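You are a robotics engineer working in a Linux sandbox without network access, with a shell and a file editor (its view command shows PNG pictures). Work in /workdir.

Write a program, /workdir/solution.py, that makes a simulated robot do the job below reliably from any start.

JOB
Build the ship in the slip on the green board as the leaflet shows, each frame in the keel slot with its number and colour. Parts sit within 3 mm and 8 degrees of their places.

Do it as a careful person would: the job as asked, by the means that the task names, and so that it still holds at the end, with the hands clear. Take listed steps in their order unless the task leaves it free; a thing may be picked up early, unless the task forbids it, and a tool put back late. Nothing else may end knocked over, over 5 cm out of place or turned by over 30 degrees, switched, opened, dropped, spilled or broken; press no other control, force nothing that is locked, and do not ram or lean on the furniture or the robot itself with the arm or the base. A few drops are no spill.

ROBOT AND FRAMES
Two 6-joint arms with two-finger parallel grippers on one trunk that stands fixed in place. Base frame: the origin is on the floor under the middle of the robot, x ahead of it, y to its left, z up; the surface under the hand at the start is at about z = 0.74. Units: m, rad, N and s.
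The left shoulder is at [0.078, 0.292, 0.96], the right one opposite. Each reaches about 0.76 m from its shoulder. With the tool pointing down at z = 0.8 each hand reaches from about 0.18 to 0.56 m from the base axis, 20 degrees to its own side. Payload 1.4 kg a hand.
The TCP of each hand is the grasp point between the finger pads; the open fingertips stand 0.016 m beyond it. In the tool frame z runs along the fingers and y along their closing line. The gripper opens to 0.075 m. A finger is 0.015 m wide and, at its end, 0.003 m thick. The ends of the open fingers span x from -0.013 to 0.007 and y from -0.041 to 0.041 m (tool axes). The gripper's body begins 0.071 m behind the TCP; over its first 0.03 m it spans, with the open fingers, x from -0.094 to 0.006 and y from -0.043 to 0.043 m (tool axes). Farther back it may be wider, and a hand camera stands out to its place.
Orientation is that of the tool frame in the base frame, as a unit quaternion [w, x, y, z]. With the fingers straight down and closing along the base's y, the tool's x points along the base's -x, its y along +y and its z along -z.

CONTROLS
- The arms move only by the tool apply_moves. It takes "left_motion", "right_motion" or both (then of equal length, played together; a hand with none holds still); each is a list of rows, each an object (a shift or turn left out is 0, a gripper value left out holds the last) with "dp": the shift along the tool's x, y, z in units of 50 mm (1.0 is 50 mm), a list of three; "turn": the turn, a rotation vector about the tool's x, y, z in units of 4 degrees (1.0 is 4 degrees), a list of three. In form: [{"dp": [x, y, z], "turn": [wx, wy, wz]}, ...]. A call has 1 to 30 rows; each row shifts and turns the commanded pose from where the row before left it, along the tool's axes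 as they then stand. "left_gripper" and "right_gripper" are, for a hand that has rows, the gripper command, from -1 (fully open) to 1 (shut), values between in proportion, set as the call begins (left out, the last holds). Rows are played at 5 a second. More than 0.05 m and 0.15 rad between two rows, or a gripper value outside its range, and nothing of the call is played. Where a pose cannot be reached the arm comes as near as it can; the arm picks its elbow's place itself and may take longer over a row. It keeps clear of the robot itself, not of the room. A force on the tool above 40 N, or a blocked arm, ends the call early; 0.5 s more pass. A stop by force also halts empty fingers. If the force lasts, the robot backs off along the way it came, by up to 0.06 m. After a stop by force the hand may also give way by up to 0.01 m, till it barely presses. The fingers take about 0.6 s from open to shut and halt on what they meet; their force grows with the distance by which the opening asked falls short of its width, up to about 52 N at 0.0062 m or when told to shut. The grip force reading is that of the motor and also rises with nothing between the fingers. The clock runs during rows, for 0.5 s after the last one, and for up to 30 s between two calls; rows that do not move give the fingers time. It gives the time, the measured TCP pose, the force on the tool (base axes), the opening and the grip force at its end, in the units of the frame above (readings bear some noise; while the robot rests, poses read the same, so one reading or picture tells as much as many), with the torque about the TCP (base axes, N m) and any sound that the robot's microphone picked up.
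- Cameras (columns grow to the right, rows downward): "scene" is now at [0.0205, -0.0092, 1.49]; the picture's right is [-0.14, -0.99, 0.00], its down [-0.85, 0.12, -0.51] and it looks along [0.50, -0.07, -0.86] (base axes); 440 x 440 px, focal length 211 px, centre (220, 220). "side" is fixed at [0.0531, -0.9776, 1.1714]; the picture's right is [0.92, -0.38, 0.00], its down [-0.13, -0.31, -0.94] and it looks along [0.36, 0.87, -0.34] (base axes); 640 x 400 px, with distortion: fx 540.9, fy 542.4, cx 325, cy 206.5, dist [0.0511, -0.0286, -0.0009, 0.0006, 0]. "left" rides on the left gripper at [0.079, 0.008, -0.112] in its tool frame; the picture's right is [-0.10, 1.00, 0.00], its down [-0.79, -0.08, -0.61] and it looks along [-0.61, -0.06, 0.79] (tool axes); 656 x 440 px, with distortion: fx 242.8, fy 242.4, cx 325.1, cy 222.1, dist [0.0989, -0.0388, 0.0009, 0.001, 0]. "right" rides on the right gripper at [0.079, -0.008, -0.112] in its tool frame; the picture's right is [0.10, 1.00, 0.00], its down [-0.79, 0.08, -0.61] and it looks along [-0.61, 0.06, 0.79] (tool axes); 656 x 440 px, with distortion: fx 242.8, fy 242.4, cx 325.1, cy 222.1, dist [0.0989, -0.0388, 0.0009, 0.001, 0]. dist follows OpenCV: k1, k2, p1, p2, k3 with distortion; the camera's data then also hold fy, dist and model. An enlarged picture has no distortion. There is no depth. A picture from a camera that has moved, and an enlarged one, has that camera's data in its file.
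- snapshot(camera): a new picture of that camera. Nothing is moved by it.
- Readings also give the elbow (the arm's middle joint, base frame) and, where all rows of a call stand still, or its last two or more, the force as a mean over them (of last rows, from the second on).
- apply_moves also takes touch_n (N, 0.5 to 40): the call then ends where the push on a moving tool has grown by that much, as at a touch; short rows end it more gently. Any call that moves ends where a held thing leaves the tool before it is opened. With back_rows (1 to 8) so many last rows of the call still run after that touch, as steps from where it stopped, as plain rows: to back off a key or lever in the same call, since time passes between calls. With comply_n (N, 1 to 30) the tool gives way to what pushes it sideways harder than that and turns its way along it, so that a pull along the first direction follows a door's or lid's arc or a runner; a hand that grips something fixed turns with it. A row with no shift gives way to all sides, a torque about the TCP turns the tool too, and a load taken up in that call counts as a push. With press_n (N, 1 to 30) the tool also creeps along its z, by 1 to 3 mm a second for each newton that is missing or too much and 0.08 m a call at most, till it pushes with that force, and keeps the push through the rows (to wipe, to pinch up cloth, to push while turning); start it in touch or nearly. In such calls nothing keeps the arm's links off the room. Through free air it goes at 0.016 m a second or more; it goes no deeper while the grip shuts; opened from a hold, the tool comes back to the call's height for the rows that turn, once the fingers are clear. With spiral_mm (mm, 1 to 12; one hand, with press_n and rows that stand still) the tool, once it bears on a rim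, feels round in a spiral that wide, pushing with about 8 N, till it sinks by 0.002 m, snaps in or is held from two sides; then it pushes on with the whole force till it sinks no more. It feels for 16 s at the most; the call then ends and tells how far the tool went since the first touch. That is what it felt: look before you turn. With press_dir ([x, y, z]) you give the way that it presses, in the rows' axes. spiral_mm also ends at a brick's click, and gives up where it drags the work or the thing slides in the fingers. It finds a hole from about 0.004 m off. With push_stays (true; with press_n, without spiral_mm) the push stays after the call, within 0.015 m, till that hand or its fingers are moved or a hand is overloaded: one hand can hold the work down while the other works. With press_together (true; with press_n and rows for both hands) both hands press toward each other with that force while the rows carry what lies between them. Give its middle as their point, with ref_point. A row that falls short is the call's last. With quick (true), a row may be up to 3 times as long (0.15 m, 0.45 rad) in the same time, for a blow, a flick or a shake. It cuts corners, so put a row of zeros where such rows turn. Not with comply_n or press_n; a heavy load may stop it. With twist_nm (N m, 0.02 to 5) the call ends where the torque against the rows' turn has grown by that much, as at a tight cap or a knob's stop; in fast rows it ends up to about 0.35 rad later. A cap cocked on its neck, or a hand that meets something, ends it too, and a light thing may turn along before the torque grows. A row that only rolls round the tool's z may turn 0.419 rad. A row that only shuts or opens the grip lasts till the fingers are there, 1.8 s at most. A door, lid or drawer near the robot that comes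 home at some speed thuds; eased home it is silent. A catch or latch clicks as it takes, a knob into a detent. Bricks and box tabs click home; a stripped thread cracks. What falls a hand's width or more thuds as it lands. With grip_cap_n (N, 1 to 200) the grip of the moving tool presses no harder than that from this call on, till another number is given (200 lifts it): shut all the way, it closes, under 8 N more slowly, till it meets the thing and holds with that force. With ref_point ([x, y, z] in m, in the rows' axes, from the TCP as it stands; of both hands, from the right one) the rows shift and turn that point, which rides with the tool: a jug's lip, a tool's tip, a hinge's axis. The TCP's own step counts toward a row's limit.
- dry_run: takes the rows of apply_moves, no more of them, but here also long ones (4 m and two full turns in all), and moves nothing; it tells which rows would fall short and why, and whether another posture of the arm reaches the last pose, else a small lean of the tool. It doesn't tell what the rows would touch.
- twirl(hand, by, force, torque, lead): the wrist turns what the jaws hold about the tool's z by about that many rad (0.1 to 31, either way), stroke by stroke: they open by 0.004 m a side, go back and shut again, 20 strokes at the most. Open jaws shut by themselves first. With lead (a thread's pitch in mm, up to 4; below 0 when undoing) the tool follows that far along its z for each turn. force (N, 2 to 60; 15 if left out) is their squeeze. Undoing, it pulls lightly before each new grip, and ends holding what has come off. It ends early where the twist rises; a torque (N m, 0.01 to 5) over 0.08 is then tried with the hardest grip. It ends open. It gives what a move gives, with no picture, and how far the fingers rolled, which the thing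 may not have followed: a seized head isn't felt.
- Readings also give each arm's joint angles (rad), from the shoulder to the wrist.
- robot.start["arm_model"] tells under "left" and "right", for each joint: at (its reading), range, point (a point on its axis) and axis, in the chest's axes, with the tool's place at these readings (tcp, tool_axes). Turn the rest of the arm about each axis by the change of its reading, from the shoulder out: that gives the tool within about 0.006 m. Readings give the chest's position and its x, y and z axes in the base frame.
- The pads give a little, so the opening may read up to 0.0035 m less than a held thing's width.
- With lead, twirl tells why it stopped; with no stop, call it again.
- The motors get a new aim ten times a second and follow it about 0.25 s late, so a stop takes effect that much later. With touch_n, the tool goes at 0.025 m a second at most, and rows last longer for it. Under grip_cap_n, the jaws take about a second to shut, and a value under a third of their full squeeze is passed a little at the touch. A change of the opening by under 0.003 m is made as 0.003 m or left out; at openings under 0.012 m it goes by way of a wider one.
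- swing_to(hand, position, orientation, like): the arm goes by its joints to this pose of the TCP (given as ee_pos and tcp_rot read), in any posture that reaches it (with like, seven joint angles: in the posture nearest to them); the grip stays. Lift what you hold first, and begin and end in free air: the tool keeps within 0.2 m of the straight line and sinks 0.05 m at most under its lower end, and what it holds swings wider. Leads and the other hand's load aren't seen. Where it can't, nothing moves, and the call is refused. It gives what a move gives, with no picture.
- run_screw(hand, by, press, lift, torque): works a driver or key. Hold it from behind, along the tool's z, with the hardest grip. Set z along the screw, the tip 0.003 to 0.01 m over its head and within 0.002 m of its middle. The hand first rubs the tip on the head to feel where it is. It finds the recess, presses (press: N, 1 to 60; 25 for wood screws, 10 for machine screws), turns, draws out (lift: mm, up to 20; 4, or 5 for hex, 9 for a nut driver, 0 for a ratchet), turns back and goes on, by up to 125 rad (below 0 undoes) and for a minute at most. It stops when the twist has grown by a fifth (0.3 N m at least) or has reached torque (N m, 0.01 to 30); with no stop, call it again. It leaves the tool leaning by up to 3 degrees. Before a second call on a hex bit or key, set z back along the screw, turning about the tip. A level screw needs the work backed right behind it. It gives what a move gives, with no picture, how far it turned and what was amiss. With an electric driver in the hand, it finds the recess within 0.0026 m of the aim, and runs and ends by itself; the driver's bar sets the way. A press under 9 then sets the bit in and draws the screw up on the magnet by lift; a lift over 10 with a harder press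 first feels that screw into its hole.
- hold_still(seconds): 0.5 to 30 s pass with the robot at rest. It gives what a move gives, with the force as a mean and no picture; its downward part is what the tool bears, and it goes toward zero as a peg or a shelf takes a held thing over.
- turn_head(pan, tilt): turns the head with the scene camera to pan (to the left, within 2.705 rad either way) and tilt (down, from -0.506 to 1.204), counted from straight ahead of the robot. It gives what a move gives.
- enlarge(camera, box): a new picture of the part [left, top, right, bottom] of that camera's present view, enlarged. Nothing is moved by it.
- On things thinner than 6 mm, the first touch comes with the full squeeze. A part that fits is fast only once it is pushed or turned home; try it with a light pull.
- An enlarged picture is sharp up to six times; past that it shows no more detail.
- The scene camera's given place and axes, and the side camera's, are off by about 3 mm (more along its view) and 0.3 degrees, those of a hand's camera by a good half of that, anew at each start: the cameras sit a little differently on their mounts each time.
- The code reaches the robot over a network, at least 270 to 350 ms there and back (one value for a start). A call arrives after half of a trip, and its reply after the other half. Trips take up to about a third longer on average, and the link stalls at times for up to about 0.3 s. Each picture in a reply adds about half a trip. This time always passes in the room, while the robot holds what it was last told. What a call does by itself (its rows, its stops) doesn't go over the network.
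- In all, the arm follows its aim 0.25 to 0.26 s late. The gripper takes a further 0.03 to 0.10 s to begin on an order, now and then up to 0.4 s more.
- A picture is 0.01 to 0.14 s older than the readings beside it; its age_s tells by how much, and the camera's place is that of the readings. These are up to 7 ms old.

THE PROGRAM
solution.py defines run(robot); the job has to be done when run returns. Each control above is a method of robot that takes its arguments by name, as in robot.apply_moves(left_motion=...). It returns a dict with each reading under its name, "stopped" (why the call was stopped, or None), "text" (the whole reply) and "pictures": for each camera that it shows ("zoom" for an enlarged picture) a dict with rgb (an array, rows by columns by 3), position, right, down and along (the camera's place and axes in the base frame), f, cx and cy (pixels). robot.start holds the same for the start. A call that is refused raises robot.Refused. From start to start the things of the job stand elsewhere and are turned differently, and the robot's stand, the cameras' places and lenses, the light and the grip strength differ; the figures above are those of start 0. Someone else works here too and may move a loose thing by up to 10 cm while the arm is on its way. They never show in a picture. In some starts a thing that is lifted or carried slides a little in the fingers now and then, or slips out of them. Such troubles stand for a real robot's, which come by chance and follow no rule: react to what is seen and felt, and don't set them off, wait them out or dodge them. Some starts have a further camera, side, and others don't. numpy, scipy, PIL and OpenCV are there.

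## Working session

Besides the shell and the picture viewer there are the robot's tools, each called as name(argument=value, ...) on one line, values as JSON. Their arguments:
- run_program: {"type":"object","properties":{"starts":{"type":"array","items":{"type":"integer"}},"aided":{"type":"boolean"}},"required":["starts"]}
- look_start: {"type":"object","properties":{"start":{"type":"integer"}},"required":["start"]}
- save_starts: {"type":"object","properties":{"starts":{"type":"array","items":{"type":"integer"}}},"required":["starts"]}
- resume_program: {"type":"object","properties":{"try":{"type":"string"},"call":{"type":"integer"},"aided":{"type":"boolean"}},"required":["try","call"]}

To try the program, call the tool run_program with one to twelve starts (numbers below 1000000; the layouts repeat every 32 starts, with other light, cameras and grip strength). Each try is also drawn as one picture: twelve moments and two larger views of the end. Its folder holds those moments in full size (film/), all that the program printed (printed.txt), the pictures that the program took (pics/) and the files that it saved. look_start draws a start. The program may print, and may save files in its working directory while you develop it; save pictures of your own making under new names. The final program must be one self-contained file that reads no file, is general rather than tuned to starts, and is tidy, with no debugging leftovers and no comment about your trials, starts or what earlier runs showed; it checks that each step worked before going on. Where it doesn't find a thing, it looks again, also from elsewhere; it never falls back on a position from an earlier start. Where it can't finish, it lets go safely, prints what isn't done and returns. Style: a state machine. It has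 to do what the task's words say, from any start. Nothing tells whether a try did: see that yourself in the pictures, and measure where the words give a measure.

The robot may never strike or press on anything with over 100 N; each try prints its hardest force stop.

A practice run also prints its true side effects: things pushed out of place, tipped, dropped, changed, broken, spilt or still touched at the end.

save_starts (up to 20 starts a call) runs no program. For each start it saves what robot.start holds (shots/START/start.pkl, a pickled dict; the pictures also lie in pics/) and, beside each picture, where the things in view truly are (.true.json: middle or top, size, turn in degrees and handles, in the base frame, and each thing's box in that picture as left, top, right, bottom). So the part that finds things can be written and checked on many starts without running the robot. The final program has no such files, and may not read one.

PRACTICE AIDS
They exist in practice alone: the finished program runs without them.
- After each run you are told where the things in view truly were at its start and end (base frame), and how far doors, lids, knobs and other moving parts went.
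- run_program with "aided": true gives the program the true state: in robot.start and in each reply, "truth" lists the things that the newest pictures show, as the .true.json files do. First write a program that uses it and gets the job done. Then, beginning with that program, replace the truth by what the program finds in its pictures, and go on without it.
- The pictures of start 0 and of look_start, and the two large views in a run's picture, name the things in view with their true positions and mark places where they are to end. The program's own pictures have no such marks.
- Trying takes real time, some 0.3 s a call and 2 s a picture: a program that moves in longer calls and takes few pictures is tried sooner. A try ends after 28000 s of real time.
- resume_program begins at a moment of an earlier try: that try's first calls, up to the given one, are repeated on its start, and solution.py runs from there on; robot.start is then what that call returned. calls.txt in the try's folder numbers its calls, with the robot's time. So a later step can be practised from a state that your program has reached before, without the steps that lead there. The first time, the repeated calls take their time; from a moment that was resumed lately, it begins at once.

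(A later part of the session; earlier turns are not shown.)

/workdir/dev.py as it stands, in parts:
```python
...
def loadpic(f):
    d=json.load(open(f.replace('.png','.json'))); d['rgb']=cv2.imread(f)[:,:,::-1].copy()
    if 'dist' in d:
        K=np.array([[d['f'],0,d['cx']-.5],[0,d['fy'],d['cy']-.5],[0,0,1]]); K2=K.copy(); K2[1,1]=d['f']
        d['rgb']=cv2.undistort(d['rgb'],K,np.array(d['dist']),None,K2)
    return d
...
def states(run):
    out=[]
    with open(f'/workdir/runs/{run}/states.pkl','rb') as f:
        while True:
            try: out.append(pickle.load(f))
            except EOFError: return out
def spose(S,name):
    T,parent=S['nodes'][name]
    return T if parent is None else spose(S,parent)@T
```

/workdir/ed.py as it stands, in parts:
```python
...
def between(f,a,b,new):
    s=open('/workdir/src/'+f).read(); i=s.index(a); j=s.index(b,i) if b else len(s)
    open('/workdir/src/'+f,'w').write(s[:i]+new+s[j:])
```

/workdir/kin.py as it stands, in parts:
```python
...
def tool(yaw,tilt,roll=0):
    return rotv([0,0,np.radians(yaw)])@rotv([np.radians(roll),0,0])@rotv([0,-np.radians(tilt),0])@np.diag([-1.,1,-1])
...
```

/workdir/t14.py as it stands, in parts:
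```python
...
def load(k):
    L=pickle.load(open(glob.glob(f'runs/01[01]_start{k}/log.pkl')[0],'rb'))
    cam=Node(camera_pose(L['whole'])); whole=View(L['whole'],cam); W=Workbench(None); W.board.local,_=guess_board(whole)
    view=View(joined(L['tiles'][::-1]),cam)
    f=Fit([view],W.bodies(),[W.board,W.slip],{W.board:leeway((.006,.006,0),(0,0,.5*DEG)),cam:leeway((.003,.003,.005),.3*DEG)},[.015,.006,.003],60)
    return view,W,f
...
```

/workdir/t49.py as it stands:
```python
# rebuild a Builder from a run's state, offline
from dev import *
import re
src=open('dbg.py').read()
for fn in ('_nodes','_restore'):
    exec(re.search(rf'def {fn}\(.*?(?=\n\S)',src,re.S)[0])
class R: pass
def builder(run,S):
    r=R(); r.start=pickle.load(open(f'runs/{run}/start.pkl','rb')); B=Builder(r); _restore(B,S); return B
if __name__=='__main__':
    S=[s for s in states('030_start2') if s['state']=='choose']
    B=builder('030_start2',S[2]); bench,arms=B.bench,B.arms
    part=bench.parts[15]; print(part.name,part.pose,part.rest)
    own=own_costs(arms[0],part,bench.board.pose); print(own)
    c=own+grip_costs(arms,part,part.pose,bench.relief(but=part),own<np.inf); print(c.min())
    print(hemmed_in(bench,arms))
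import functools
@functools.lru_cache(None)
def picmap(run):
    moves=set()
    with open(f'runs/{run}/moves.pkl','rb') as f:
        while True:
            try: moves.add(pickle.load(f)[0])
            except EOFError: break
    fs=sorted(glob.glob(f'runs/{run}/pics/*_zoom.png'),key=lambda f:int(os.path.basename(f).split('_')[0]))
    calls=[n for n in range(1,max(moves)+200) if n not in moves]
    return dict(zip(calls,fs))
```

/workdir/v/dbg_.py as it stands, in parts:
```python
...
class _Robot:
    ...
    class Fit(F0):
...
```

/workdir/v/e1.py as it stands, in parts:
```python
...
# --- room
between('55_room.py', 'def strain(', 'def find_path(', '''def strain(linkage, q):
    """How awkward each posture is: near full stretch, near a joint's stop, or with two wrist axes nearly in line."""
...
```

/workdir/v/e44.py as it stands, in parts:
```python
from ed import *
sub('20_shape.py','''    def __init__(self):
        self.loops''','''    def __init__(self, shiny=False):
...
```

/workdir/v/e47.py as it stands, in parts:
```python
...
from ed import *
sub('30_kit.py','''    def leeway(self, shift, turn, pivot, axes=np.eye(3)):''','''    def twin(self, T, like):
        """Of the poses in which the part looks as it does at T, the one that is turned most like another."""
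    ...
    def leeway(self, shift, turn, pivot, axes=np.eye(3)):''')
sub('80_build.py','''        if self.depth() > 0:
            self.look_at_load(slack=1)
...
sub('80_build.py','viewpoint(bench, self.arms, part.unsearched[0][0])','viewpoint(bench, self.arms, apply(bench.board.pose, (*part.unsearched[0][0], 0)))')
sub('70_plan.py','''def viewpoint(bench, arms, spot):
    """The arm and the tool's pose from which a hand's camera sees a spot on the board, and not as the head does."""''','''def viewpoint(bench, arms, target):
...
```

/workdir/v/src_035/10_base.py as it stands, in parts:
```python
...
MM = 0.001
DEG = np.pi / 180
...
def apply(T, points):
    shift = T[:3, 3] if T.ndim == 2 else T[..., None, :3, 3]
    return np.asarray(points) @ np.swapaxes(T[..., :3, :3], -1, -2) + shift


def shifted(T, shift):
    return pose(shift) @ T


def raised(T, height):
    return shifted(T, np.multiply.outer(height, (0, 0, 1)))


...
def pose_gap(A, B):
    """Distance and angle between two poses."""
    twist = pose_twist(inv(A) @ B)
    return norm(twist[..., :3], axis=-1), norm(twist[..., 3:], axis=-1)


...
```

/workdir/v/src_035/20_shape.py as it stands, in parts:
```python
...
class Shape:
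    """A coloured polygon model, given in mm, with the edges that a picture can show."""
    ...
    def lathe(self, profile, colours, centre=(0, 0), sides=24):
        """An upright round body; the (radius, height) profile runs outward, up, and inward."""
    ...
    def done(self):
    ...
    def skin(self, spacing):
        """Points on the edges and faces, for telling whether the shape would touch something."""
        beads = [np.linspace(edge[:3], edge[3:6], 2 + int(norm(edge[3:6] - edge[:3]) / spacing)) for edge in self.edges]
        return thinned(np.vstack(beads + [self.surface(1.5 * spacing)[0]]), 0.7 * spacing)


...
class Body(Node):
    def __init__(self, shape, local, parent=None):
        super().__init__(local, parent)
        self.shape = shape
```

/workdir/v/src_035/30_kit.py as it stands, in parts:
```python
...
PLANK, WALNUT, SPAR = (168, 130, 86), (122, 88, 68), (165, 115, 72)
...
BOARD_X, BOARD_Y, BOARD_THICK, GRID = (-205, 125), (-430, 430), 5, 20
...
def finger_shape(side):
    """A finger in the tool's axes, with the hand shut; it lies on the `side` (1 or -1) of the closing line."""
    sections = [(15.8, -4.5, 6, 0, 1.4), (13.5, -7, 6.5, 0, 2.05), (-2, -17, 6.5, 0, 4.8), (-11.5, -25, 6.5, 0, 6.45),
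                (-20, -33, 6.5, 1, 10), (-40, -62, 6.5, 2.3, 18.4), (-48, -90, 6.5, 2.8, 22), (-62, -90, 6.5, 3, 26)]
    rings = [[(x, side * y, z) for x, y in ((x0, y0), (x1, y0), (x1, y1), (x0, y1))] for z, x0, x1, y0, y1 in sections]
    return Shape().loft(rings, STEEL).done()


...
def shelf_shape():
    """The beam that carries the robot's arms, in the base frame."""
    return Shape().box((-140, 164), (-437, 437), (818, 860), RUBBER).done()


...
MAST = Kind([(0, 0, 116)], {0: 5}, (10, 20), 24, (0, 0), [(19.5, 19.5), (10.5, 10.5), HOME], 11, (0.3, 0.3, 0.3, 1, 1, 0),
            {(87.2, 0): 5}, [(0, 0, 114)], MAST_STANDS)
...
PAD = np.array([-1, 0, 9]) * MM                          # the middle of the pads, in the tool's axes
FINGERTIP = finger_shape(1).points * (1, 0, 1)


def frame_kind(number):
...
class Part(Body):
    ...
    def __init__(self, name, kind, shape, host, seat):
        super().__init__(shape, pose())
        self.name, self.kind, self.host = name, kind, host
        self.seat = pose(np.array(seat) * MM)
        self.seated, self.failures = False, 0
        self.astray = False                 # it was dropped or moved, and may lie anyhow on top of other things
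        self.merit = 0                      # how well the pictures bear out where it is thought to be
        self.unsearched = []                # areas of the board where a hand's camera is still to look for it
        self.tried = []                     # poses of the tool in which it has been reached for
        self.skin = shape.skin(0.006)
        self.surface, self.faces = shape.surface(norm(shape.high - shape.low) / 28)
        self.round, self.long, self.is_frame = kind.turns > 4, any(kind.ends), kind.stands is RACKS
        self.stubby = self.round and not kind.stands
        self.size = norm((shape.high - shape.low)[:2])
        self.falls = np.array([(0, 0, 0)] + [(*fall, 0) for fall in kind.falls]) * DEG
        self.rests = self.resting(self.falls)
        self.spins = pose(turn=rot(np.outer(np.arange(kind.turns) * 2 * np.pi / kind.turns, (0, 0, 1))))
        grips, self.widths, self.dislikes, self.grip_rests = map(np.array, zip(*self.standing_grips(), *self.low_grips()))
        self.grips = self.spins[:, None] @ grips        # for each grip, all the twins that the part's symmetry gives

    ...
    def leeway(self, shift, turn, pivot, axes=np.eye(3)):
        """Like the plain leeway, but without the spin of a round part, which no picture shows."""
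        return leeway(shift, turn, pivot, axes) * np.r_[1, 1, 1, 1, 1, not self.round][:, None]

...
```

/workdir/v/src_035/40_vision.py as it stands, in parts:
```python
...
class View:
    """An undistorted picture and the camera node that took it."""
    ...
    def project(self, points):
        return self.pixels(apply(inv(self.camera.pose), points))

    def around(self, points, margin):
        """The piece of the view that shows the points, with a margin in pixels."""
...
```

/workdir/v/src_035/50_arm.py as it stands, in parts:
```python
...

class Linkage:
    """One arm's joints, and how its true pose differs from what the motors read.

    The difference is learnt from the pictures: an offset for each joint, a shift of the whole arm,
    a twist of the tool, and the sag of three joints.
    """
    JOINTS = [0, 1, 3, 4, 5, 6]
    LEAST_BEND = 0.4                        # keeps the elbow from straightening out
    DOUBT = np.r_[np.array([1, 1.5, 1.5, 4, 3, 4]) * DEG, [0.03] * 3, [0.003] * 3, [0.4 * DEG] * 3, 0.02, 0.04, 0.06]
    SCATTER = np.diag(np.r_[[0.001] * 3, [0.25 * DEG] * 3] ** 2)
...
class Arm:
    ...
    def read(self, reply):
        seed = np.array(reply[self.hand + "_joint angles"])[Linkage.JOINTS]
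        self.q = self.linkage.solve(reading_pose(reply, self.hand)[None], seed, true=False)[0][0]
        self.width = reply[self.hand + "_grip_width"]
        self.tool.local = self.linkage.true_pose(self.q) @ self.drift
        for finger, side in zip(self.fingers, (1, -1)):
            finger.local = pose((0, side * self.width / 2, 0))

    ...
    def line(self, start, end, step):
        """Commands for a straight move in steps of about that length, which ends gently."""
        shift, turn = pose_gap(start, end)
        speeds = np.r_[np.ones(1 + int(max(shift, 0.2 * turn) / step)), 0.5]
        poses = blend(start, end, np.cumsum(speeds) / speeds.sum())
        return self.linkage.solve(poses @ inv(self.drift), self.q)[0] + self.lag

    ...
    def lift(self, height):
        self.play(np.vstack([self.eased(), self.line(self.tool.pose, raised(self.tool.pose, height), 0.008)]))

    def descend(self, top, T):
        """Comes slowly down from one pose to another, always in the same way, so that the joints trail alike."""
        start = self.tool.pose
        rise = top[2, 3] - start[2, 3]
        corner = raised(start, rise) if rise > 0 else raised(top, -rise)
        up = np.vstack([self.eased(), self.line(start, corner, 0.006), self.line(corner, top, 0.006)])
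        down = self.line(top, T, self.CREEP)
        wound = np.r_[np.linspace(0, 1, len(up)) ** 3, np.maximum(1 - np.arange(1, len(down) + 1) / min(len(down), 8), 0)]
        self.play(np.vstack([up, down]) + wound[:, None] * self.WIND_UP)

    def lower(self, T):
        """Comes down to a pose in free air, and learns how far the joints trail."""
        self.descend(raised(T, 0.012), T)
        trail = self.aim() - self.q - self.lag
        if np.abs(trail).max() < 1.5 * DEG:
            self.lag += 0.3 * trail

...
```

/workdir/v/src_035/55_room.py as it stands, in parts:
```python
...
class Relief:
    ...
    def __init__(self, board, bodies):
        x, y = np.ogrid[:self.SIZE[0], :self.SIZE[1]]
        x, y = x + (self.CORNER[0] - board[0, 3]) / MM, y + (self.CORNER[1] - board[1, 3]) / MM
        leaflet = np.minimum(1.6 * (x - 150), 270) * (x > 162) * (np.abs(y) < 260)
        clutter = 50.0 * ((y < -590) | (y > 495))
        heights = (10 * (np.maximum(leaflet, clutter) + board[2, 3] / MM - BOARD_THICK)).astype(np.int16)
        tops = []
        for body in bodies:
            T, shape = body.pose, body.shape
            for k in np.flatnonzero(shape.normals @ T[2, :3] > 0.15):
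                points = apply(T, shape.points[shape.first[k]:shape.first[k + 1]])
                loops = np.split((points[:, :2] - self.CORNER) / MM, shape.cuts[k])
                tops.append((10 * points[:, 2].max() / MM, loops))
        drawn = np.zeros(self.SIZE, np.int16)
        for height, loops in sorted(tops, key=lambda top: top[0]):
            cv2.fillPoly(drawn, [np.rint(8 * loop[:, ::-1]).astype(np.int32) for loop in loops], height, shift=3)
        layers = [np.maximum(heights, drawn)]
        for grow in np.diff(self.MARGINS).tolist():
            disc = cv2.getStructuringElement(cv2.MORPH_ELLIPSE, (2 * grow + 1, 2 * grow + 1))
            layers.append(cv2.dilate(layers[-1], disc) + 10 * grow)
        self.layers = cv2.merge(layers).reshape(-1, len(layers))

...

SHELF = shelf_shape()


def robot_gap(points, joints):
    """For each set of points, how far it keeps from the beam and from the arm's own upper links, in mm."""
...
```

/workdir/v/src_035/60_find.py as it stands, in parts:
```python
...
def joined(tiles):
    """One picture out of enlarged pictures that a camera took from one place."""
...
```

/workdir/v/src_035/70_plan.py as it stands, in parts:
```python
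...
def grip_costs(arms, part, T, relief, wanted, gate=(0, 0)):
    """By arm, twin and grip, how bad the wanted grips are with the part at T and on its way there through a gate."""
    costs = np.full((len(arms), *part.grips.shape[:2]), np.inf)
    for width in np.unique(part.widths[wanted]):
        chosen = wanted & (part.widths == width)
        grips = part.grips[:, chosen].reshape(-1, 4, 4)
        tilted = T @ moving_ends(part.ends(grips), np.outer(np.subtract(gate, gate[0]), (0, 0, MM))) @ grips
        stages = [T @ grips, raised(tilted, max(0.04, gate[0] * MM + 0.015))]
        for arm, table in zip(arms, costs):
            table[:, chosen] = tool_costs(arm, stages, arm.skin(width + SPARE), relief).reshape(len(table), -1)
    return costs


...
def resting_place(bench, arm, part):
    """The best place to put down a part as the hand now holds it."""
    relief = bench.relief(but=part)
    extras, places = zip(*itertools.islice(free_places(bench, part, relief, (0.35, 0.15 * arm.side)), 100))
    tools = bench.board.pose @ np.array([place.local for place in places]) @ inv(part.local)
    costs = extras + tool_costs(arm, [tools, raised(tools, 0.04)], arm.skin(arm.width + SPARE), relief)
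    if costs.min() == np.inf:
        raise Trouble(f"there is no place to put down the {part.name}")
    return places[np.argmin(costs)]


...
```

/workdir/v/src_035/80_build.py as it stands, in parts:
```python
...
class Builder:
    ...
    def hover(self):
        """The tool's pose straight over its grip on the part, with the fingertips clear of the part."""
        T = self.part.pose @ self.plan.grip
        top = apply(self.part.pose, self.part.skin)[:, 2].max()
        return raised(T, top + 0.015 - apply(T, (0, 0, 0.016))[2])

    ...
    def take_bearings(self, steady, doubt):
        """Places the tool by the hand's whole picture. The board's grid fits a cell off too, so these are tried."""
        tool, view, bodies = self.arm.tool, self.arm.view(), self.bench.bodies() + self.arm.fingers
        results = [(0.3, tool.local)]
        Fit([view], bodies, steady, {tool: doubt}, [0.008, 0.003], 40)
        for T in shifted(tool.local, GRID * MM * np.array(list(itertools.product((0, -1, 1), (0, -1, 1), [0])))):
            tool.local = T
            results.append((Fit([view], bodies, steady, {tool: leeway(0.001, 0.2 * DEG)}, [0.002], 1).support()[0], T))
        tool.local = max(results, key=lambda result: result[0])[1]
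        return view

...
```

```bash
cd /workdir; cat > v/e48.py <<'EOF'
import sys; sys.path.insert(0,'.'); from ed import *
# 1: masts get a fat hull
sub('20_shape.py',"""        self.shape = shape
""","""        self.shape = self.hull = shape      # the hull is what the arms keep clear of
""")
sub('30_kit.py',"""        self.skin = shape.skin(0.006)
""","""        self.skin = shape.skin(0.006)
        if kind is MAST:                    # a thin pole would pass between the points of a hand's skin
            self.hull = Shape().lathe([(0, 0), (12, 0), (12, 141), (0, 141)], SPAR).done()
""")
sub('55_room.py',"T, shape = body.pose, body.shape","T, shape = body.pose, body.hull")
# 3: drawing back under the beam
sub('55_room.py',"""SHELF = shelf_shape()


""","")
sub('30_kit.py',"""FINGERTIP = finger_shape(1).points * (1, 0, 1)
""","""FINGERTIP = finger_shape(1).points * (1, 0, 1)
SHELF = shelf_shape()
""")
sub('50_arm.py',"""class Linkage:
""",'''def aloft(T, height):
    """The tool's pose when lifted by so much. Close to the robot's beam it draws back along its fingers instead."""
    along = T[..., :3, 2]
    cramped = (T[..., :1, 3] < SHELF.high[0] + 0.04) & (along[..., :1] < 0)
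    return shifted(T, height * np.where(cramped, along / np.minimum(along[..., 2:], -0.5), (0, 0, 1)))


class Linkage:
''')
sub('50_arm.py',"self.line(self.tool.pose, raised(self.tool.pose, height), 0.008)","self.line(self.tool.pose, aloft(self.tool.pose, height), 0.008)")
sub('50_arm.py',"corner = raised(start, rise) if rise > 0 else raised(top, -rise)","corner = aloft(start, rise) if rise > 0 else aloft(top, -rise)")
sub('50_arm.py',"self.descend(raised(T, 0.012), T)","self.descend(aloft(T, 0.012), T)")
sub('70_plan.py',"raised(tilted, max(0.04, gate[0] * MM + 0.015))","aloft(tilted, max(0.04, gate[0] * MM + 0.015))")
sub('70_plan.py',"[tools, raised(tools, 0.04)]","[tools, aloft(tools, 0.04)]")
sub('80_build.py','''"""The tool's pose straight over its grip on the part''','''"""The tool's pose over its grip on the part''')
sub('80_build.py',"return raised(T, top + 0.015 - apply(T, (0, 0, 0.016))[2])","return aloft(T, top + 0.015 - apply(T, (0, 0, 0.016))[2])")
# 4: grid aliases
between('80_build.py',"        results = [(0.3, tool.local)]","        tool.local = max(results",'''        expected = tool.local
        results = [(0.3, expected)]
        Fit([view], bodies, steady, {tool: doubt}, [0.008, 0.003], 40)
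        for T in shifted(tool.local, GRID * MM * np.array(list(itertools.product((0, -1, 1), (0, -1, 1), [0])))):
            tool.local = T
            support = Fit([view], bodies, steady, {tool: leeway(0.001, 0.2 * DEG)}, [0.002], 1).support()[0]
            results.append((support - 2.2 * pose_gap(expected, T)[0], T))
''')
EOF
cp -r src v/src_035b; python3 v/e48.py
cat > t63.py <<'EOF'
# make v/surv{k}.pkl for layouts 16-31 from the runs' states
from t49 import *
for k in range(16,32):
    runs=sorted(r for n in (k,k+32) for r in glob.glob(f'runs/*_start{n}') if os.path.exists(r+'/states.pkl'))
    if not runs: print(k,'none'); continue
    run=os.path.basename(runs[-1]); S=next((s for s in states(run) if s['state']=='approach'),None)
    if S is None: print(k,run,'no approach'); continue
    P={n:(spose(S,n),d['merit']) for n,d in S['parts'].items()}; B=spose(S,'board')
    pickle.dump((B,P),open(f'v/surv{k}.pkl','wb'))
    print(k,run,(B[:2,3]*1000).round(),sorted((round(T[0,3]*1000),round(T[1,3]*1000),n) for n,(T,m) in P.items())[:3])
EOF
python3 t63.py
```

```text
16 035_start48 [366.  18.] [(180, -176, 'deckhouse'), (189, -35, 'grating'), (226, 23, 'keel')]
17 031_start17 [ 520. -185.] [(315, -466, 'deckhouse'), (318, -328, 'far cask'), (380, -180, 'keel')]
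18 031_start18 [518. -35.] [(334, -135, 'capstan'), (375, -317, 'grating'), (378, -29, 'keel')]
19 034_start19 [ 472. -185.] [(447, -159, 'near cask'), (471, -305, 'frame 9'), (471, -297, 'capstan')]
20 031_start20 [521.  13.] [(332, -254, 'grating'), (362, -385, 'deckhouse'), (381, 18, 'keel')]
21 031_start21 [ 524. -136.] [(318, -123, 'deckhouse'), (319, -528, 'grating'), (384, -131, 'keel')]
22 031_start22 [525. -86.] [(333, -263, 'grating'), (375, -341, 'far cask'), (385, -80, 'keel')]
23 035_start55 [475.  13.] [(265, -240, 'grating'), (282, -64, 'far cask'), (291, -141, 'deckhouse')]
24 035_start56 [422. -32.] [(232, -266, 'deckhouse'), (280, -380, 'grating'), (282, -27, 'keel')]
25 035_start57 [469.  14.] [(285, -351, 'deckhouse'), (329, 19, 'keel'), (362, -102, 'grating')]
26 031_start26 [523. -34.] [(322, -429, 'grating'), (383, -29, 'keel'), (411, -156, 'near cask')]
27 031_start27 [470. -88.] [(256, -312, 'grating'), (330, -82, 'keel'), (358, 71, 'near cask')]
28 035_start28 [ 467. -189.] [(263, -443, 'capstan'), (327, -183, 'keel'), (353, -157, 'near cask')]
29 035_start29 [469.  15.] [(274, 128, 'far cask'), (287, 41, 'deckhouse'), (309, -285, 'capstan')]
30 035_start30 [522.  16.] [(332, -171, 'grating'), (382, 21, 'keel'), (411, -77, 'near cask')]
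31 035_start31 [ 418. -137.] [(0, 0, 'deckhouse'), (241, -446, 'grating'), (242, -286, 'far cask')]
```

```bash
cd /workdir; python3 - <<'EOF'
exec(open('t49.py').read().split("if __name__")[0])
for k,run in ((19,'031_start19'),(31,'035_start31'),(7,None)):
    if run is None: run=os.path.basename(sorted(r for n in (7,39) for r in glob.glob(f'runs/*_start{n}') if os.path.exists(r+'/states.pkl'))[-1])
    SS=states(run); S=next(s for s in SS if s['state']=='approach')
    P={n:(spose(S,n),d['merit']) for n,d in S['parts'].items()}; B=spose(S,'board')
    for n in P:
        if not P[n][1]:
            s=next(s for s in SS if s['parts'][n]['merit']); P[n]=(spose(s,n),2); print(k,n,'found at',s['calls'],P[n][0][:3,3],'first approach',S['calls'],S['part'])
    pickle.dump((B,P),open(f'v/surv{k}.pkl','wb'))
EOF
export OMP_NUM_THREADS=1 OPENBLAS_NUM_THREADS=1
(python3 t33.py 16 28 $(seq 0 2 14) 18 20 22 24 26 30 > v/r1.txt 2>&1 &) ; timeout 560 python3 t33.py $(seq 1 2 31) > v/r2.txt 2>&1; cat v/r1.txt v/r2.txt | sed 's/f[0-9]:[LR][0-9]\/[-0-9]* //g'
```

```text
31 deckhouse found at 509 [0.59 0.06 0.8 ] first approach 71 keel
7 deckhouse found at 483 [ 0.16 -0.47  0.74] first approach 22 capstan
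16 14s 2s keel:L3/7 aft deck:R2/14 fore deck:R2/7 deckhouse:R22/-28>R3/21 grating:R21/-21>R4/7 far cask:R3/14 near cask:L4/21 capstan:R3/-0 aft mast:R2/21 fore mast:R1/14
28 10s [early deckhouse R19/-21 to [ 0.4  -0.38  0.74] [0. 0. 1.]] 5s keel:R1/7 f4:L13/28>>R2/21 f5:R11/49 aft deck:R10/35 fore deck:R2/7 deckhouse:R2/14 grating:R4/7 far cask:L9/42 near cask:R4/7 capstan:R3/-0 aft mast:R2/21 fore mast:R2/21
0 6s 2s keel:R1/7 f8:L10/56 aft deck:R15/42 fore deck:R2/7 deckhouse:R3/21 grating:R7/21 far cask:R5/21 near cask:L5/28 capstan:R3/-0 aft mast:R2/28 fore mast:R2/21
2 70s [early far cask R19/35 to [ 0.35 -0.2   0.74] [0. 0. 1.]] [early near cask R37/-53 to [ 0.33 -0.34  0.75] [-0.    0.31  0.95]] 63s keel:R2/21 f8:L14/28>>R4/42 aft deck:R8/28 fore deck:R3/14 deckhouse:L6/35 grating:R4/-7 far cask:R5/28 near cask:R4/21 capstan:R4/-0 aft mast:R3/35 fore mast:R2/28
4 8s 2s keel:R1/7 f8:L12/28>>R2/28 aft deck:R20/35>R2/7 fore deck:R2/7 deckhouse:R3/21 grating:R4/7 far cask:R5/14 near cask:R4/7 capstan:R3/-0 aft mast:R2/21 fore mast:R2/21
6 18s [early near cask R25/21 to [ 0.31 -0.27  0.74] [0. 0. 1.]] 13s keel:R2/14 aft deck:R11/35 fore deck:R2/7 deckhouse:L3/21 grating:R4/7 far cask:L6/35 near cask:R4/14 capstan:R3/-0 aft mast:R3/28 fore mast:R2/21
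8 8s 2s keel:R1/7 f5:L15/7>>R4/21 f8:L13/28>>R3/42 aft deck:R3/7 fore deck:R2/7 deckhouse:R7/-21 grating:R4/7 far cask:R4/-0 near cask:L5/28 capstan:R5/14 aft mast:R1/14 fore mast:R1/14
10 9s [early near cask L18/7 to [ 0.37 -0.04  0.74] [0. 0. 1.]] 4s keel:L2/21 aft deck:R9/28 fore deck:R2/14 deckhouse:L9/49 grating:R7/21 far cask:L4/21 near cask:L3/14 capstan:R7/28 aft mast:R3/35 fore mast:R2/28
12 8s 2s keel:R1/7 f5:L15/7>>R4/21 f8:L13/28>>R3/42 aft deck:R2/14 fore deck:R2/7 deckhouse:R2/7 grating:R8/-28 far cask:R3/7 near cask:R6/21 capstan:R4/-0 aft mast:R1/14 fore mast:R1/14
14 22s [early near cask L22/42 to [0.34 0.08 0.74] [0. 0. 1.]] 4s keel:L4/28 aft deck:R22/28>R7/28 fore deck:R4/14 deckhouse:L3/21 grating:R8/-21 far cask:L5/28 near cask:L4/21 capstan:R4/21 aft mast:R4/42 fore mast:R3/35
1 7s 2s keel:R3/28 f9:L10/56 aft deck:R21/49 fore deck:R2/14 deckhouse:R6/42 grating:R5/-14 far cask:R6/35 near cask:R5/21 capstan:R3/-0 aft mast:R3/35 fore mast:R3/28
3 10s 2s keel:R3/21 f8:L14/28>>R4/42 aft deck:R20/28>R5/21 fore deck:R2/14 deckhouse:R5/35 grating:R4/-7 far cask:R6/28 near cask:L11/42 capstan:R4/-0 aft mast:R3/35 fore mast:R3/28
5 7s 2s keel:R1/7 f8:L12/28>>R2/28 aft deck:R19/35>R2/7 fore deck:R2/7 deckhouse:R3/14 grating:R4/7 far cask:R6/35 near cask:L6/35 capstan:R5/-7 aft mast:R2/21 fore mast:R2/21
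7 10s [early capstan R22/-28 to [ 0.3  -0.2   0.74] [0. 0. 1.]] 4s keel:R3/7 f7:L14/7>>L3/28 aft deck:R2/7 fore deck:R2/7 deckhouse:R4/-0 grating:R7/-28 far cask:R4/7 near cask:L4/14 capstan:R6/28 aft mast:R1/14 fore mast:R1/7
9 8s 2s keel:R1/7 f5:L15/7>>R4/21 aft deck:R8/-14 fore deck:R2/7 deckhouse:R6/-0 grating:R4/7 far cask:R4/7 near cask:R4/7 capstan:R4/-0 aft mast:R1/14 fore mast:R1/14
11 13s [early near cask R22/42 to [ 0.34 -0.2   0.74] [0. 0. 1.]] 4s keel:R2/21 f8:L14/28>>R4/42 f9:L15/28>>R5/42 aft deck:R21/28>R6/21 fore deck:R2/14 deckhouse:R6/35 grating:R4/-7 far cask:R6/28 near cask:R5/14 capstan:R4/-0 aft mast:R3/35 fore mast:R2/28
13 7s 2s keel:R3/28 f9:L10/56 aft deck:R20/28>R5/28 fore deck:R3/14 deckhouse:R9/42 grating:R6/-14 far cask:R6/35 near cask:L5/28 capstan:R4/-0 aft mast:R4/35 fore mast:R3/28
15 6s 2s keel:R1/7 aft deck:R7/28 fore deck:R2/7 deckhouse:R4/21 grating:R5/-7 far cask:R5/14 near cask:R4/7 capstan:R3/-0 aft mast:R2/28 fore mast:R2/21
17 9s 2s keel:R1/-0 f4:L12/28>>R2/28 f5:R12/56 f8:L12/28>>R2/28 aft deck:R25/49>R3/7 fore deck:R2/7 deckhouse:R4/21 grating:R15/42 far cask:R4/21 near cask:R3/14 capstan:R3/-0 aft mast:R2/28 fore mast:R3/28
19 7s 2s keel:R1/7 f4:L12/28>>R2/28 f5:R12/49 f8:R10/56 aft deck:R5/21 fore deck:R2/7 deckhouse:R2/14 grating:R5/-14 far cask:R3/14 near cask:L8/42 capstan:R3/-0 aft mast:R2/21 fore mast:R2/21
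21 6s 2s keel:R2/14 f8:L12/28>>R2/35 aft deck:R6/28 fore deck:R2/14 deckhouse:R4/21 grating:R4/-7 far cask:R6/35 near cask:R3/14 capstan:R3/-0 aft mast:R2/28 fore mast:R3/28
23 7s 2s keel:L2/21 aft deck:R5/21 fore deck:R2/14 deckhouse:L2/14 grating:R8/-21 far cask:L4/21 near cask:R5/21 capstan:R16/64 aft mast:R3/35 fore mast:R2/28
25 40s 2s keel:L2/21 aft deck:R5/21 fore deck:R2/14 deckhouse:R10/42 grating:R7/21 far cask:L4/21 near cask:L3/14 capstan:R39/56>R14/58 aft mast:R3/35 fore mast:R2/28
27 7s 2s keel:R1/7 f8:L10/56 aft deck:R19/35>R2/14 fore deck:R2/7 deckhouse:R40/7>R3/21 grating:R5/-14 far cask:L6/35 near cask:R3/14 capstan:R4/-0 aft mast:R2/28 fore mast:R2/21
29 7s 2s keel:L2/14 aft deck:R5/28 fore deck:R3/-0 deckhouse:L2/14 grating:R7/21 far cask:L4/21 near cask:L3/14 capstan:R3/-0 aft mast:R3/35 fore mast:R2/28
31 19s 2s keel:R1/7 f5:L15/7>>R4/21 f8:L13/28>>R3/42 aft deck:R5/28 fore deck:R2/7 deckhouse:L26/-68>L10/49 grating:R4/-0 far cask:R4/7 near cask:R4/7 capstan:R3/-0 aft mast:R1/14 fore mast:R1/14
```

```bash
cd /workdir; grep -v '^   f[0-9]\|^      gate' runs/035_start31/log.txt | grep -n -A2 'deckhouse' | cut -c1-170 | head -120; ls -d runs/*_start7 runs/*_start39
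```

```text
3:   missing ['deckhouse 0.00', 'far cask 1.19', 'near cask 1.19', 'capstan 1.19']
4-[16 t=9 real=157 cpu=31] choose 
5:[16 t=9 real=157 cpu=31] comb deckhouse
6-   merit 0.00 [ 0.   0.  14.5] tilt 0
7:[16 t=9 real=157 cpu=31] calibrate deckhouse
8:[22 t=60 real=194 cpu=34] choose deckhouse
9:[22 t=60 real=194 cpu=34] comb deckhouse
10-   merit 0.00 [ 0.   0.  14.5] tilt 0
11:[25 t=68 real=214 cpu=37] choose deckhouse
12:[25 t=68 real=214 cpu=37] comb deckhouse
13-   merit 0.00 [ 0.   0.  14.5] tilt 0
14:[28 t=75 real=234 cpu=41] choose deckhouse
15:[28 t=75 real=234 cpu=41] comb deckhouse
16-   merit 0.00 [ 0.   0.  14.5] tilt 0
17:[31 t=83 real=257 cpu=45] choose deckhouse
18:[31 t=83 real=257 cpu=45] comb deckhouse
19-   merit 0.00 [ 0.   0.  14.5] tilt 0
20:[32 t=94 real=263 cpu=45] calibrate deckhouse
21:[38 t=107 real=281 cpu=48] choose deckhouse
22:[38 t=107 real=281 cpu=48] comb deckhouse
23-   merit 0.00 [ 0.   0.  14.5] tilt 0
24:[41 t=112 real=294 cpu=51] choose deckhouse
25:[41 t=112 real=294 cpu=51] comb deckhouse
26-   merit 0.00 [ 0.   0.  14.5] tilt 0
27:[44 t=121 real=307 cpu=55] choose deckhouse
28:[44 t=121 real=307 cpu=55] comb deckhouse
29-   merit 0.00 [ 0.   0.  14.5] tilt 0
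30:[47 t=128 real=322 cpu=59] choose deckhouse
31:[47 t=128 real=322 cpu=59] comb deckhouse
32-   merit 0.00 [ 0.   0.  14.5] tilt 0
33:[52 t=147 real=343 cpu=63] choose deckhouse
34:[52 t=147 real=343 cpu=63] comb deckhouse
35-   merit 0.00 [ 0.   0.  14.5] tilt 0
36:[56 t=164 real=363 cpu=68] choose deckhouse
37:[56 t=164 real=363 cpu=68] comb deckhouse
38-   merit 0.00 [ 0.   0.  14.5] tilt 0
39:[59 t=172 real=382 cpu=72] choose deckhouse
40:[59 t=172 real=382 cpu=72] comb deckhouse
41-   merit 0.00 [ 0.   0.  14.5] tilt 0
42:[62 t=180 real=399 cpu=77] choose deckhouse
43-[62 t=180 real=399 cpu=77] comb far cask
44-   merit 2.35 [ 241.8 -285.9  755. ] tilt 0
--
178:[499 t=1186 real=2048 cpu=262] seek deckhouse
179:[499 t=1186 real=2048 cpu=262] survey deckhouse
180:   missing ['deckhouse 0.84']
181:[509 t=1191 real=2076 cpu=276] choose deckhouse
182:[509 t=1191 real=2076 cpu=276] comb deckhouse
183-   merit 0.00 [576.4  56.4 785.2] tilt 142
184:[512 t=1216 real=2094 cpu=281] choose deckhouse
185:[512 t=1216 real=2094 cpu=281] comb deckhouse
186-   merit 0.00 [576.4  56.4 785.2] tilt 142
187:[515 t=1223 real=2114 cpu=287] choose deckhouse
188:[515 t=1223 real=2114 cpu=287] comb deckhouse
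189-   merit 0.00 [576.4  56.4 785.2] tilt 142
190:[518 t=1233 real=2134 cpu=293] choose deckhouse
191:[518 t=1233 real=2134 cpu=293] comb deckhouse
192-   merit 0.00 [576.4  56.4 785.2] tilt 142
193:[523 t=1254 real=2160 cpu=299] choose deckhouse
194:[523 t=1254 real=2160 cpu=299] comb deckhouse
195-   merit 0.00 [576.4  56.4 785.2] tilt 142
196:[526 t=1264 real=2174 cpu=304] choose deckhouse
197:[526 t=1264 real=2174 cpu=304] comb deckhouse
198-   merit 0.00 [576.4  56.4 785.2] tilt 142
199:[529 t=1272 real=2187 cpu=309] choose deckhouse
200:[529 t=1272 real=2187 cpu=309] comb deckhouse
201-   merit 0.00 [576.4  56.4 785.2] tilt 142
202:[532 t=1281 real=2200 cpu=315] choose deckhouse
203:[532 t=1281 real=2200 cpu=315] comb deckhouse
204-   merit 0.00 [576.4  56.4 785.2] tilt 142
205:[535 t=1292 real=2220 cpu=321] choose deckhouse
206:[535 t=1292 real=2220 cpu=321] comb deckhouse
207-   merit 0.00 [576.4  56.4 785.2] tilt 142
208:[538 t=1302 real=2237 cpu=327] choose deckhouse
209:[538 t=1302 real=2237 cpu=327] comb deckhouse
210-   merit 0.00 [576.4  56.4 785.2] tilt 142
211:[541 t=1311 real=2249 cpu=332] choose deckhouse
212:[541 t=1311 real=2249 cpu=332] comb deckhouse
213-   merit 0.00 [576.4  56.4 785.2] tilt 142
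214:[544 t=1319 real=2264 cpu=337] choose deckhouse
215:[544 t=1319 real=2264 cpu=337] seek deckhouse
216:[544 t=1319 real=2264 cpu=337] survey deckhouse
217:   missing ['deckhouse 0.00']
218:[554 t=1330 real=2293 cpu=350] choose deckhouse
219:[554 t=1330 real=2293 cpu=350] comb deckhouse
220-   merit 0.00 [576.4  56.4 785.2] tilt 142
221:[557 t=1353 real=2311 cpu=354] choose deckhouse
222:[557 t=1353 real=2311 cpu=354] comb deckhouse
223-   merit 0.00 [576.4  56.4 785.2] tilt 142
224:[560 t=1360 real=2323 cpu=360] choose deckhouse
225:[560 t=1360 real=2323 cpu=360] comb deckhouse
226-   merit 0.00 [576.4  56.4 785.2] tilt 142
227:[563 t=1370 real=2335 cpu=365] choose deckhouse
228:[563 t=1370 real=2335 cpu=365] comb deckhouse
229-   merit 0.00 [576.4  56.4 785.2] tilt 142
230:[568 t=1390 real=2355 cpu=371] choose deckhouse
231:[568 t=1390 real=2355 cpu=371] comb deckhouse
232-   merit 0.00 [576.4  56.4 785.2] tilt 142
233:[571 t=1400 real=2367 cpu=375] choose deckhouse
234:[571 t=1400 real=2367 cpu=375] comb deckhouse
235-   merit 0.00 [576.4  56.4 785.2] tilt 142
236:[574 t=1407 real=2377 cpu=379] choose deckhouse
237:[574 t=1407 real=2377 cpu=379] comb deckhouse
238-   merit 0.00 [576.4  56.4 785.2] tilt 142
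239:[577 t=1415 real=2391 cpu=385] choose deckhouse
240:[577 t=1415 real=2391 cpu=385] comb deckhouse
241-   merit 0.00 [576.4  56.4 785.2] tilt 142
242:[580 t=1425 real=2406 cpu=390] choose deckhouse
243:[580 t=1425 real=2406 cpu=390] comb deckhouse
244-   merit 0.00 [576.4  56.4 785.2] tilt 142
245:[583 t=1435 real=2419 cpu=396] choose deckhouse
246:[583 t=1435 real=2419 cpu=396] comb deckhouse
247-   merit 0.00 [576.4  56.4 785.2] tilt 142
248:[586 t=1444 real=2433 cpu=401] choose deckhouse
249:[586 t=1444 real=2433 cpu=401] comb deckhouse
250-   merit 0.00 [576.4  56.4 785.2] tilt 142
251:[589 t=1452 real=2445 cpu=406] choose deckhouse
252:[589 t=1452 real=2445 cpu=406] seek deckhouse
253:[589 t=1452 real=2445 cpu=406] survey deckhouse
254:   missing ['deckhouse 0.00']
runs/005_start7
runs/006_start7
runs/010_start7
runs/027_start7
runs/030_start7ls: cannot access 'runs/*_start39': No such file or directory
```

```bash
cd /workdir; grep -v '^   f[0-9]\|^      gate' runs/035_start31/log.txt | sed -n '254,420p' | grep -v 'merit 0.00\|choose deckhouse\|comb deckhouse' | cut -c1-170 | head -60; cat runs/035_start31/printed.txt; python3 - <<'EOF'
import json,glob
for k in (31,7):
    f=sorted(glob.glob(f'/workdir/shots/{k}/**/*.true.json',recursive=True))
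    seen=set()
    for g in f:
        d=json.load(open(g)); th=d['things'] if isinstance(d,dict) else d
        for t in th:
            if 'house' in t['name']: print(k,g.split('/')[-1],t)
EOF
```

```text
   missing ['deckhouse 0.00']
[634 t=1584 real=2625 cpu=474] seek deckhouse
[634 t=1584 real=2625 cpu=474] survey deckhouse
   missing ['deckhouse 0.00']
[679 t=1710 real=2782 cpu=537] seek deckhouse
[679 t=1710 real=2782 cpu=537] survey deckhouse
   missing ['deckhouse 0.00']
[724 t=1836 real=2938 cpu=600] seek deckhouse
[724 t=1836 real=2938 cpu=600] survey deckhouse
   missing ['deckhouse 0.95']
   merit 1.15 [ 558.1 -403.3  757.7] tilt 8
   merit 1.36 [ 557.9 -403.4  757.7] tilt 8
   plan deckhouse right cost 4.6 spot [ 0.  0. 23.] lean 28 to aft deck [0. 7. 4.]
[740 t=1875 real=2983 cpu=618] approach deckhouse
[743 t=1882 real=2989 cpu=619] grasp deckhouse
[749 t=1898 real=3002 cpu=620] carry deckhouse
[752 t=1905 real=3013 cpu=622] line_up deckhouse
[756 t=1918 real=3028 cpu=624] work_in deckhouse
[760 t=1925 real=3046 cpu=625] release deckhouse
[763 t=1932 real=3059 cpu=625] check deckhouse
   plan grating right cost 3.8 spot [ 0.  0. 20.] lean -0 to fore deck [ 0. 29.  4.]
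[764 t=1932 real=3061 cpu=626] approach grating
[767 t=1940 real=3068 cpu=627] grasp grating
[772 t=1952 real=3079 cpu=629] carry grating
[775 t=1959 real=3092 cpu=633] line_up grating
[777 t=1968 real=3102 cpu=634] work_in grating
[781 t=1975 real=3121 cpu=635] release grating
[784 t=1982 real=3133 cpu=635] check grating
[785 t=1982 real=3135 cpu=636] choose grating
   plan far cask right cost 4.1 spot [ 0.   0.  16.5] lean 7 to aft deck [ 25. -53.   4.]
[785 t=1982 real=3135 cpu=636] approach far cask
[788 t=1988 real=3143 cpu=638] grasp far cask
[793 t=2001 real=3153 cpu=639] carry far cask
[796 t=2008 real=3164 cpu=642] line_up far cask
[800 t=2022 real=3178 cpu=644] work_in far cask
[802 t=2025 real=3184 cpu=644] release far cask
[805 t=2032 real=3196 cpu=644] check far cask
[806 t=2032 real=3197 cpu=645] choose far cask
   plan near cask right cost 4.1 spot [ 0.   0.  16.5] lean 7 to aft deck [-25. -53.   4.]
[806 t=2032 real=3197 cpu=645] approach near cask
[809 t=2036 real=3204 cpu=647] grasp near cask
[814 t=2049 real=3217 cpu=649] carry near cask
[817 t=2054 real=3227 cpu=653] line_up near cask
[819 t=2063 real=3237 cpu=654] work_in near cask
[823 t=2070 real=3255 cpu=655] release near cask
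[826 t=2076 real=3271 cpu=655] check near cask
[827 t=2076 real=3273 cpu=657] choose near cask
   plan capstan right cost 4.1 spot [-0. -0. 17.] lean 7 to fore deck [  0. -37.   4.]
[827 t=2076 real=3274 cpu=657] approach capstan
[830 t=2083 real=3280 cpu=659] grasp capstan
[835 t=2095 real=3291 cpu=661] carry capstan
[838 t=2102 real=3303 cpu=664] line_up capstan
[840 t=2111 real=3312 cpu=665] work_in capstan
[842 t=2114 real=3321 cpu=666] release capstan
[845 t=2121 real=3336 cpu=666] check capstan
[846 t=2121 real=3338 cpu=667] choose capstan
   plan aft mast right cost 1.3 spot [  0.   0. 116.] lean 14 to aft deck [  0. -39.   4.]
[846 t=2121 real=3338 cpu=667] approach aft mast
[849 t=2125 real=3344 cpu=670] grasp aft mast
inspect: the aft mast leans by 2.9 mm
The ship is built.
31 000_left.true.json {'name': 'white deckhouse', 'centre': [0.559, -0.402, 0.758], 'size': [0.05, 0.034, 0.029], 'yaw': -166.0, 'tilt': 8, 'foot_top_z': [0.739, 0.776], 'box': [-62, 292, -34, 320]}
31 000_right.true.json {'name': 'white deckhouse', 'centre': [0.559, -0.402, 0.758], 'size': [0.05, 0.034, 0.029], 'yaw': -166.0, 'tilt': 8, 'foot_top_z': [0.739, 0.776], 'box': [176, 228, 202, 247]}
31 000_scene.true.json {'name': 'white deckhouse', 'centre': [0.559, -0.402, 0.758], 'size': [0.05, 0.034, 0.029], 'yaw': -166.0, 'tilt': 8, 'foot_top_z': [0.739, 0.776], 'box': [271, 184, 282, 197]}
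31 000_side.true.json {'name': 'white deckhouse', 'centre': [0.559, -0.402, 0.758], 'size': [0.05, 0.034, 0.029], 'yaw': -166.0, 'tilt': 8, 'foot_top_z': [0.739, 0.776], 'box': [447, 280, 486, 310]}
7 000_left.true.json {'name': 'white deckhouse', 'centre': [0.167, -0.471, 0.759], 'size': [0.05, 0.034, 0.029], 'yaw': -155.0, 'tilt': 0, 'foot_top_z': [0.745, 0.774]}
7 000_right.true.json {'name': 'white deckhouse', 'centre': [0.167, -0.471, 0.759], 'size': [0.05, 0.034, 0.029], 'yaw': -155.0, 'tilt': 0, 'foot_top_z': [0.745, 0.774], 'box': [49, -68, 106, -36]}
7 000_scene.true.json {'name': 'white deckhouse', 'centre': [0.167, -0.471, 0.759], 'size': [0.05, 0.034, 0.029], 'yaw': -155.0, 'tilt': 0, 'foot_top_z': [0.745, 0.774]}
7 000_side.true.json {'name': 'white deckhouse', 'centre': [0.167, -0.471, 0.759], 'size': [0.05, 0.034, 0.029], 'yaw': -155.0, 'tilt': 0, 'foot_top_z': [0.745, 0.774], 'box': [213, 277, 249, 304]}
```

```bash
cd /workdir; grep -v '^   f[0-9]\|^      gate' runs/030_start7/log.txt | grep -A2 'deckhouse' | cut -c1-170 | head -70; cat runs/030_start7/printed.txt
```

```text
   missing ['deckhouse 0.00']
[16 t=9 real=78 cpu=18] choose 
   plan capstan right cost 18.5 spot [ 0.  0. 17.] lean -21 to board/slip [ -70. -115.    0.]
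--
   missing ['deckhouse 0.00']
[414 t=889 real=1407 cpu=144] choose fore deck
   plan fore deck right cost 2.6 spot [ 0.  -7.  16.5] lean 7 to keel [  0.  -75.   61.8]
--
[456 t=994 real=1614 cpu=165] comb deckhouse
   merit 0.00 [ 0.   0.  14.5] tilt 0
[459 t=1002 real=1623 cpu=167] choose deckhouse
[459 t=1002 real=1623 cpu=167] comb deckhouse
   merit 0.00 [ 0.   0.  14.5] tilt 0
[462 t=1008 real=1633 cpu=169] choose deckhouse
[462 t=1008 real=1633 cpu=169] comb deckhouse
   merit 0.00 [ 0.   0.  14.5] tilt 0
[465 t=1014 real=1640 cpu=171] choose deckhouse
[465 t=1014 real=1640 cpu=171] comb deckhouse
   merit 0.00 [ 0.   0.  14.5] tilt 0
[468 t=1023 real=1651 cpu=173] choose deckhouse
[468 t=1023 real=1651 cpu=173] comb deckhouse
   merit 0.00 [ 0.   0.  14.5] tilt 0
[471 t=1031 real=1661 cpu=176] choose deckhouse
[471 t=1031 real=1661 cpu=176] comb deckhouse
   merit 0.00 [ 0.   0.  14.5] tilt 0
[474 t=1037 real=1669 cpu=178] choose deckhouse
[474 t=1037 real=1669 cpu=178] comb deckhouse
   merit 0.00 [ 0.   0.  14.5] tilt 0
[477 t=1044 real=1677 cpu=180] choose deckhouse
[477 t=1044 real=1677 cpu=180] comb deckhouse
   merit 0.00 [ 0.   0.  14.5] tilt 0
[480 t=1052 real=1686 cpu=182] choose deckhouse
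[480 t=1052 real=1686 cpu=182] comb deckhouse
   merit 1.20 [ 162.8 -472.9  758.6] tilt 1
[483 t=1058 real=1693 cpu=184] choose deckhouse
[483 t=1058 real=1693 cpu=184] comb deckhouse
   merit 1.20 [ 162.8 -472.9  758.6] tilt 1
[486 t=1063 real=1700 cpu=186] choose deckhouse
   plan deckhouse right cost 4.3 spot [ 0. -0. 23.] lean -7 to aft deck [0. 7. 4.]
[486 t=1063 real=1700 cpu=186] approach deckhouse
[489 t=1069 real=1706 cpu=186] grasp deckhouse
[497 t=1081 real=1723 cpu=188] carry deckhouse
[501 t=1093 real=1739 cpu=191] line_up deckhouse
[505 t=1106 real=1759 cpu=192] work_in deckhouse
[509 t=1113 real=1777 cpu=193] release deckhouse
[512 t=1120 real=1789 cpu=193] check deckhouse
   TRUTH white deckhouse [0.37, 0.0, 0.839] [0.825, 0.854] -90.0 0 mine [366.9  -2.1 839.4]
[513 t=1120 real=1791 cpu=194] choose deckhouse
   plan grating right cost 7.1 spot [ 0.  0. 20.] lean -28 to fore deck [ 0. 29.  4.]
[513 t=1120 real=1791 cpu=194] approach grating
carry: the right arm was stopped: stopped in row 6 (right hand): the held thing left the tool; the commanded pose is now the measured one
The ship is built.
```

```bash
cd /workdir; cat t14.py; cat > t64.py <<'EOF'
from t49 import *
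run=sys.argv[1]; SS=states(run); pm=picmap(run)
a,b=next((a,b) for a,b in zip(SS,SS[1:]) if a['state']=='survey')
pics=[loadpic(pm[n]) for n in range(a['calls']+1,b['calls']+1) if n in pm]
tiles=[p for p in pics if p['f']>1000]; print(len(pics),len(tiles))
B=builder(run,b); W=B.bench
view=View(joined(tiles),W.head)
part=W.parts[12]; P=np.array([[0.557,-0.403,0.757]])
piece=view.around(P,120); cv2.imwrite('v/a.png',cv2.resize(np.clip(piece.rgb,0,255).astype(np.uint8)[:,:,::-1],None,fx=3,fy=3))
pickle.dump((view.rgb.astype(np.uint8),view.f,view.centre),open('v/ov31.pkl','wb'))
print(view.width,view.height,view.project(P))
EOF
python3 t64.py 035_start31
```

```text
from dev import *
def truth(k):
    import re
    return {t['name']:t for t in json.load(open(f'shots/{k}/pics/000_scene.true.json'))['things']}
NUM='one two three four five six seven eight nine'.split()
NAMES={'keel':'plywood keel','aft deck':'aft deck','fore deck':'fore deck','deckhouse':'white deckhouse','grating':'cargo grating','capstan':'brass capstan','far cask':'water cask','near cask':'water cask',**{f'frame {i+1}':f'number {n} frame' for i,n in enumerate(NUM)}}
def load(k):
    L=pickle.load(open(glob.glob(f'runs/01[01]_start{k}/log.pkl')[0],'rb'))
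    cam=Node(camera_pose(L['whole'])); whole=View(L['whole'],cam); W=Workbench(None); W.board.local,_=guess_board(whole)
    view=View(joined(L['tiles'][::-1]),cam)
    f=Fit([view],W.bodies(),[W.board,W.slip],{W.board:leeway((.006,.006,0),(0,0,.5*DEG)),cam:leeway((.003,.003,.005),.3*DEG)},[.015,.006,.003],60)
    return view,W,f
if __name__=='__main__':
  for k in map(int,sys.argv[1:]):
    t0=time.time(); view,W,f=load(k); tr=truth(k); out=[]
    off=W.board.pose[:3,3]-(np.array(tr['plywood keel']['centre'])+(.14,.01,0)) if 'plywood keel' in tr else np.zeros(3); off[2]=0
    M={}; f0=W.find
    def ff(p,*a,**k): f0(p,*a,**k); M[p]=p.merit
    W.find=ff; W.survey(view)
    for p in W.parts:
        m=M[p]; t=tr.get(NAMES.get(p.name)); err=norm(apply(p.pose,p.shape.middle)-t['centre']-off)*1000 if t and 'cask' not in p.name else 0
        if m<1.2 or err>3 or tilt_of(p.pose)>.1: out.append(f"{p.name}:{m:.2f}"+(f'({err:.0f}mm)' if err>3 and m else '')+(f' tilt{tilt_of(p.pose)/DEG:.0f}' if tilt_of(p.pose)>.1 else '')+';')
    print(k,f'{f.support([W.board])[0]:.2f} {f.support([W.slip])[0]:.2f} {time.time()-t0:.0f}s',' '.join(out))
    cv2.imwrite(f'v/s{k}.png',overlay(view,Fit([view],W.bodies(),W.known_parts(),{},[.002])))
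10 8
1760 880 [[1115.61  177.41]]
```

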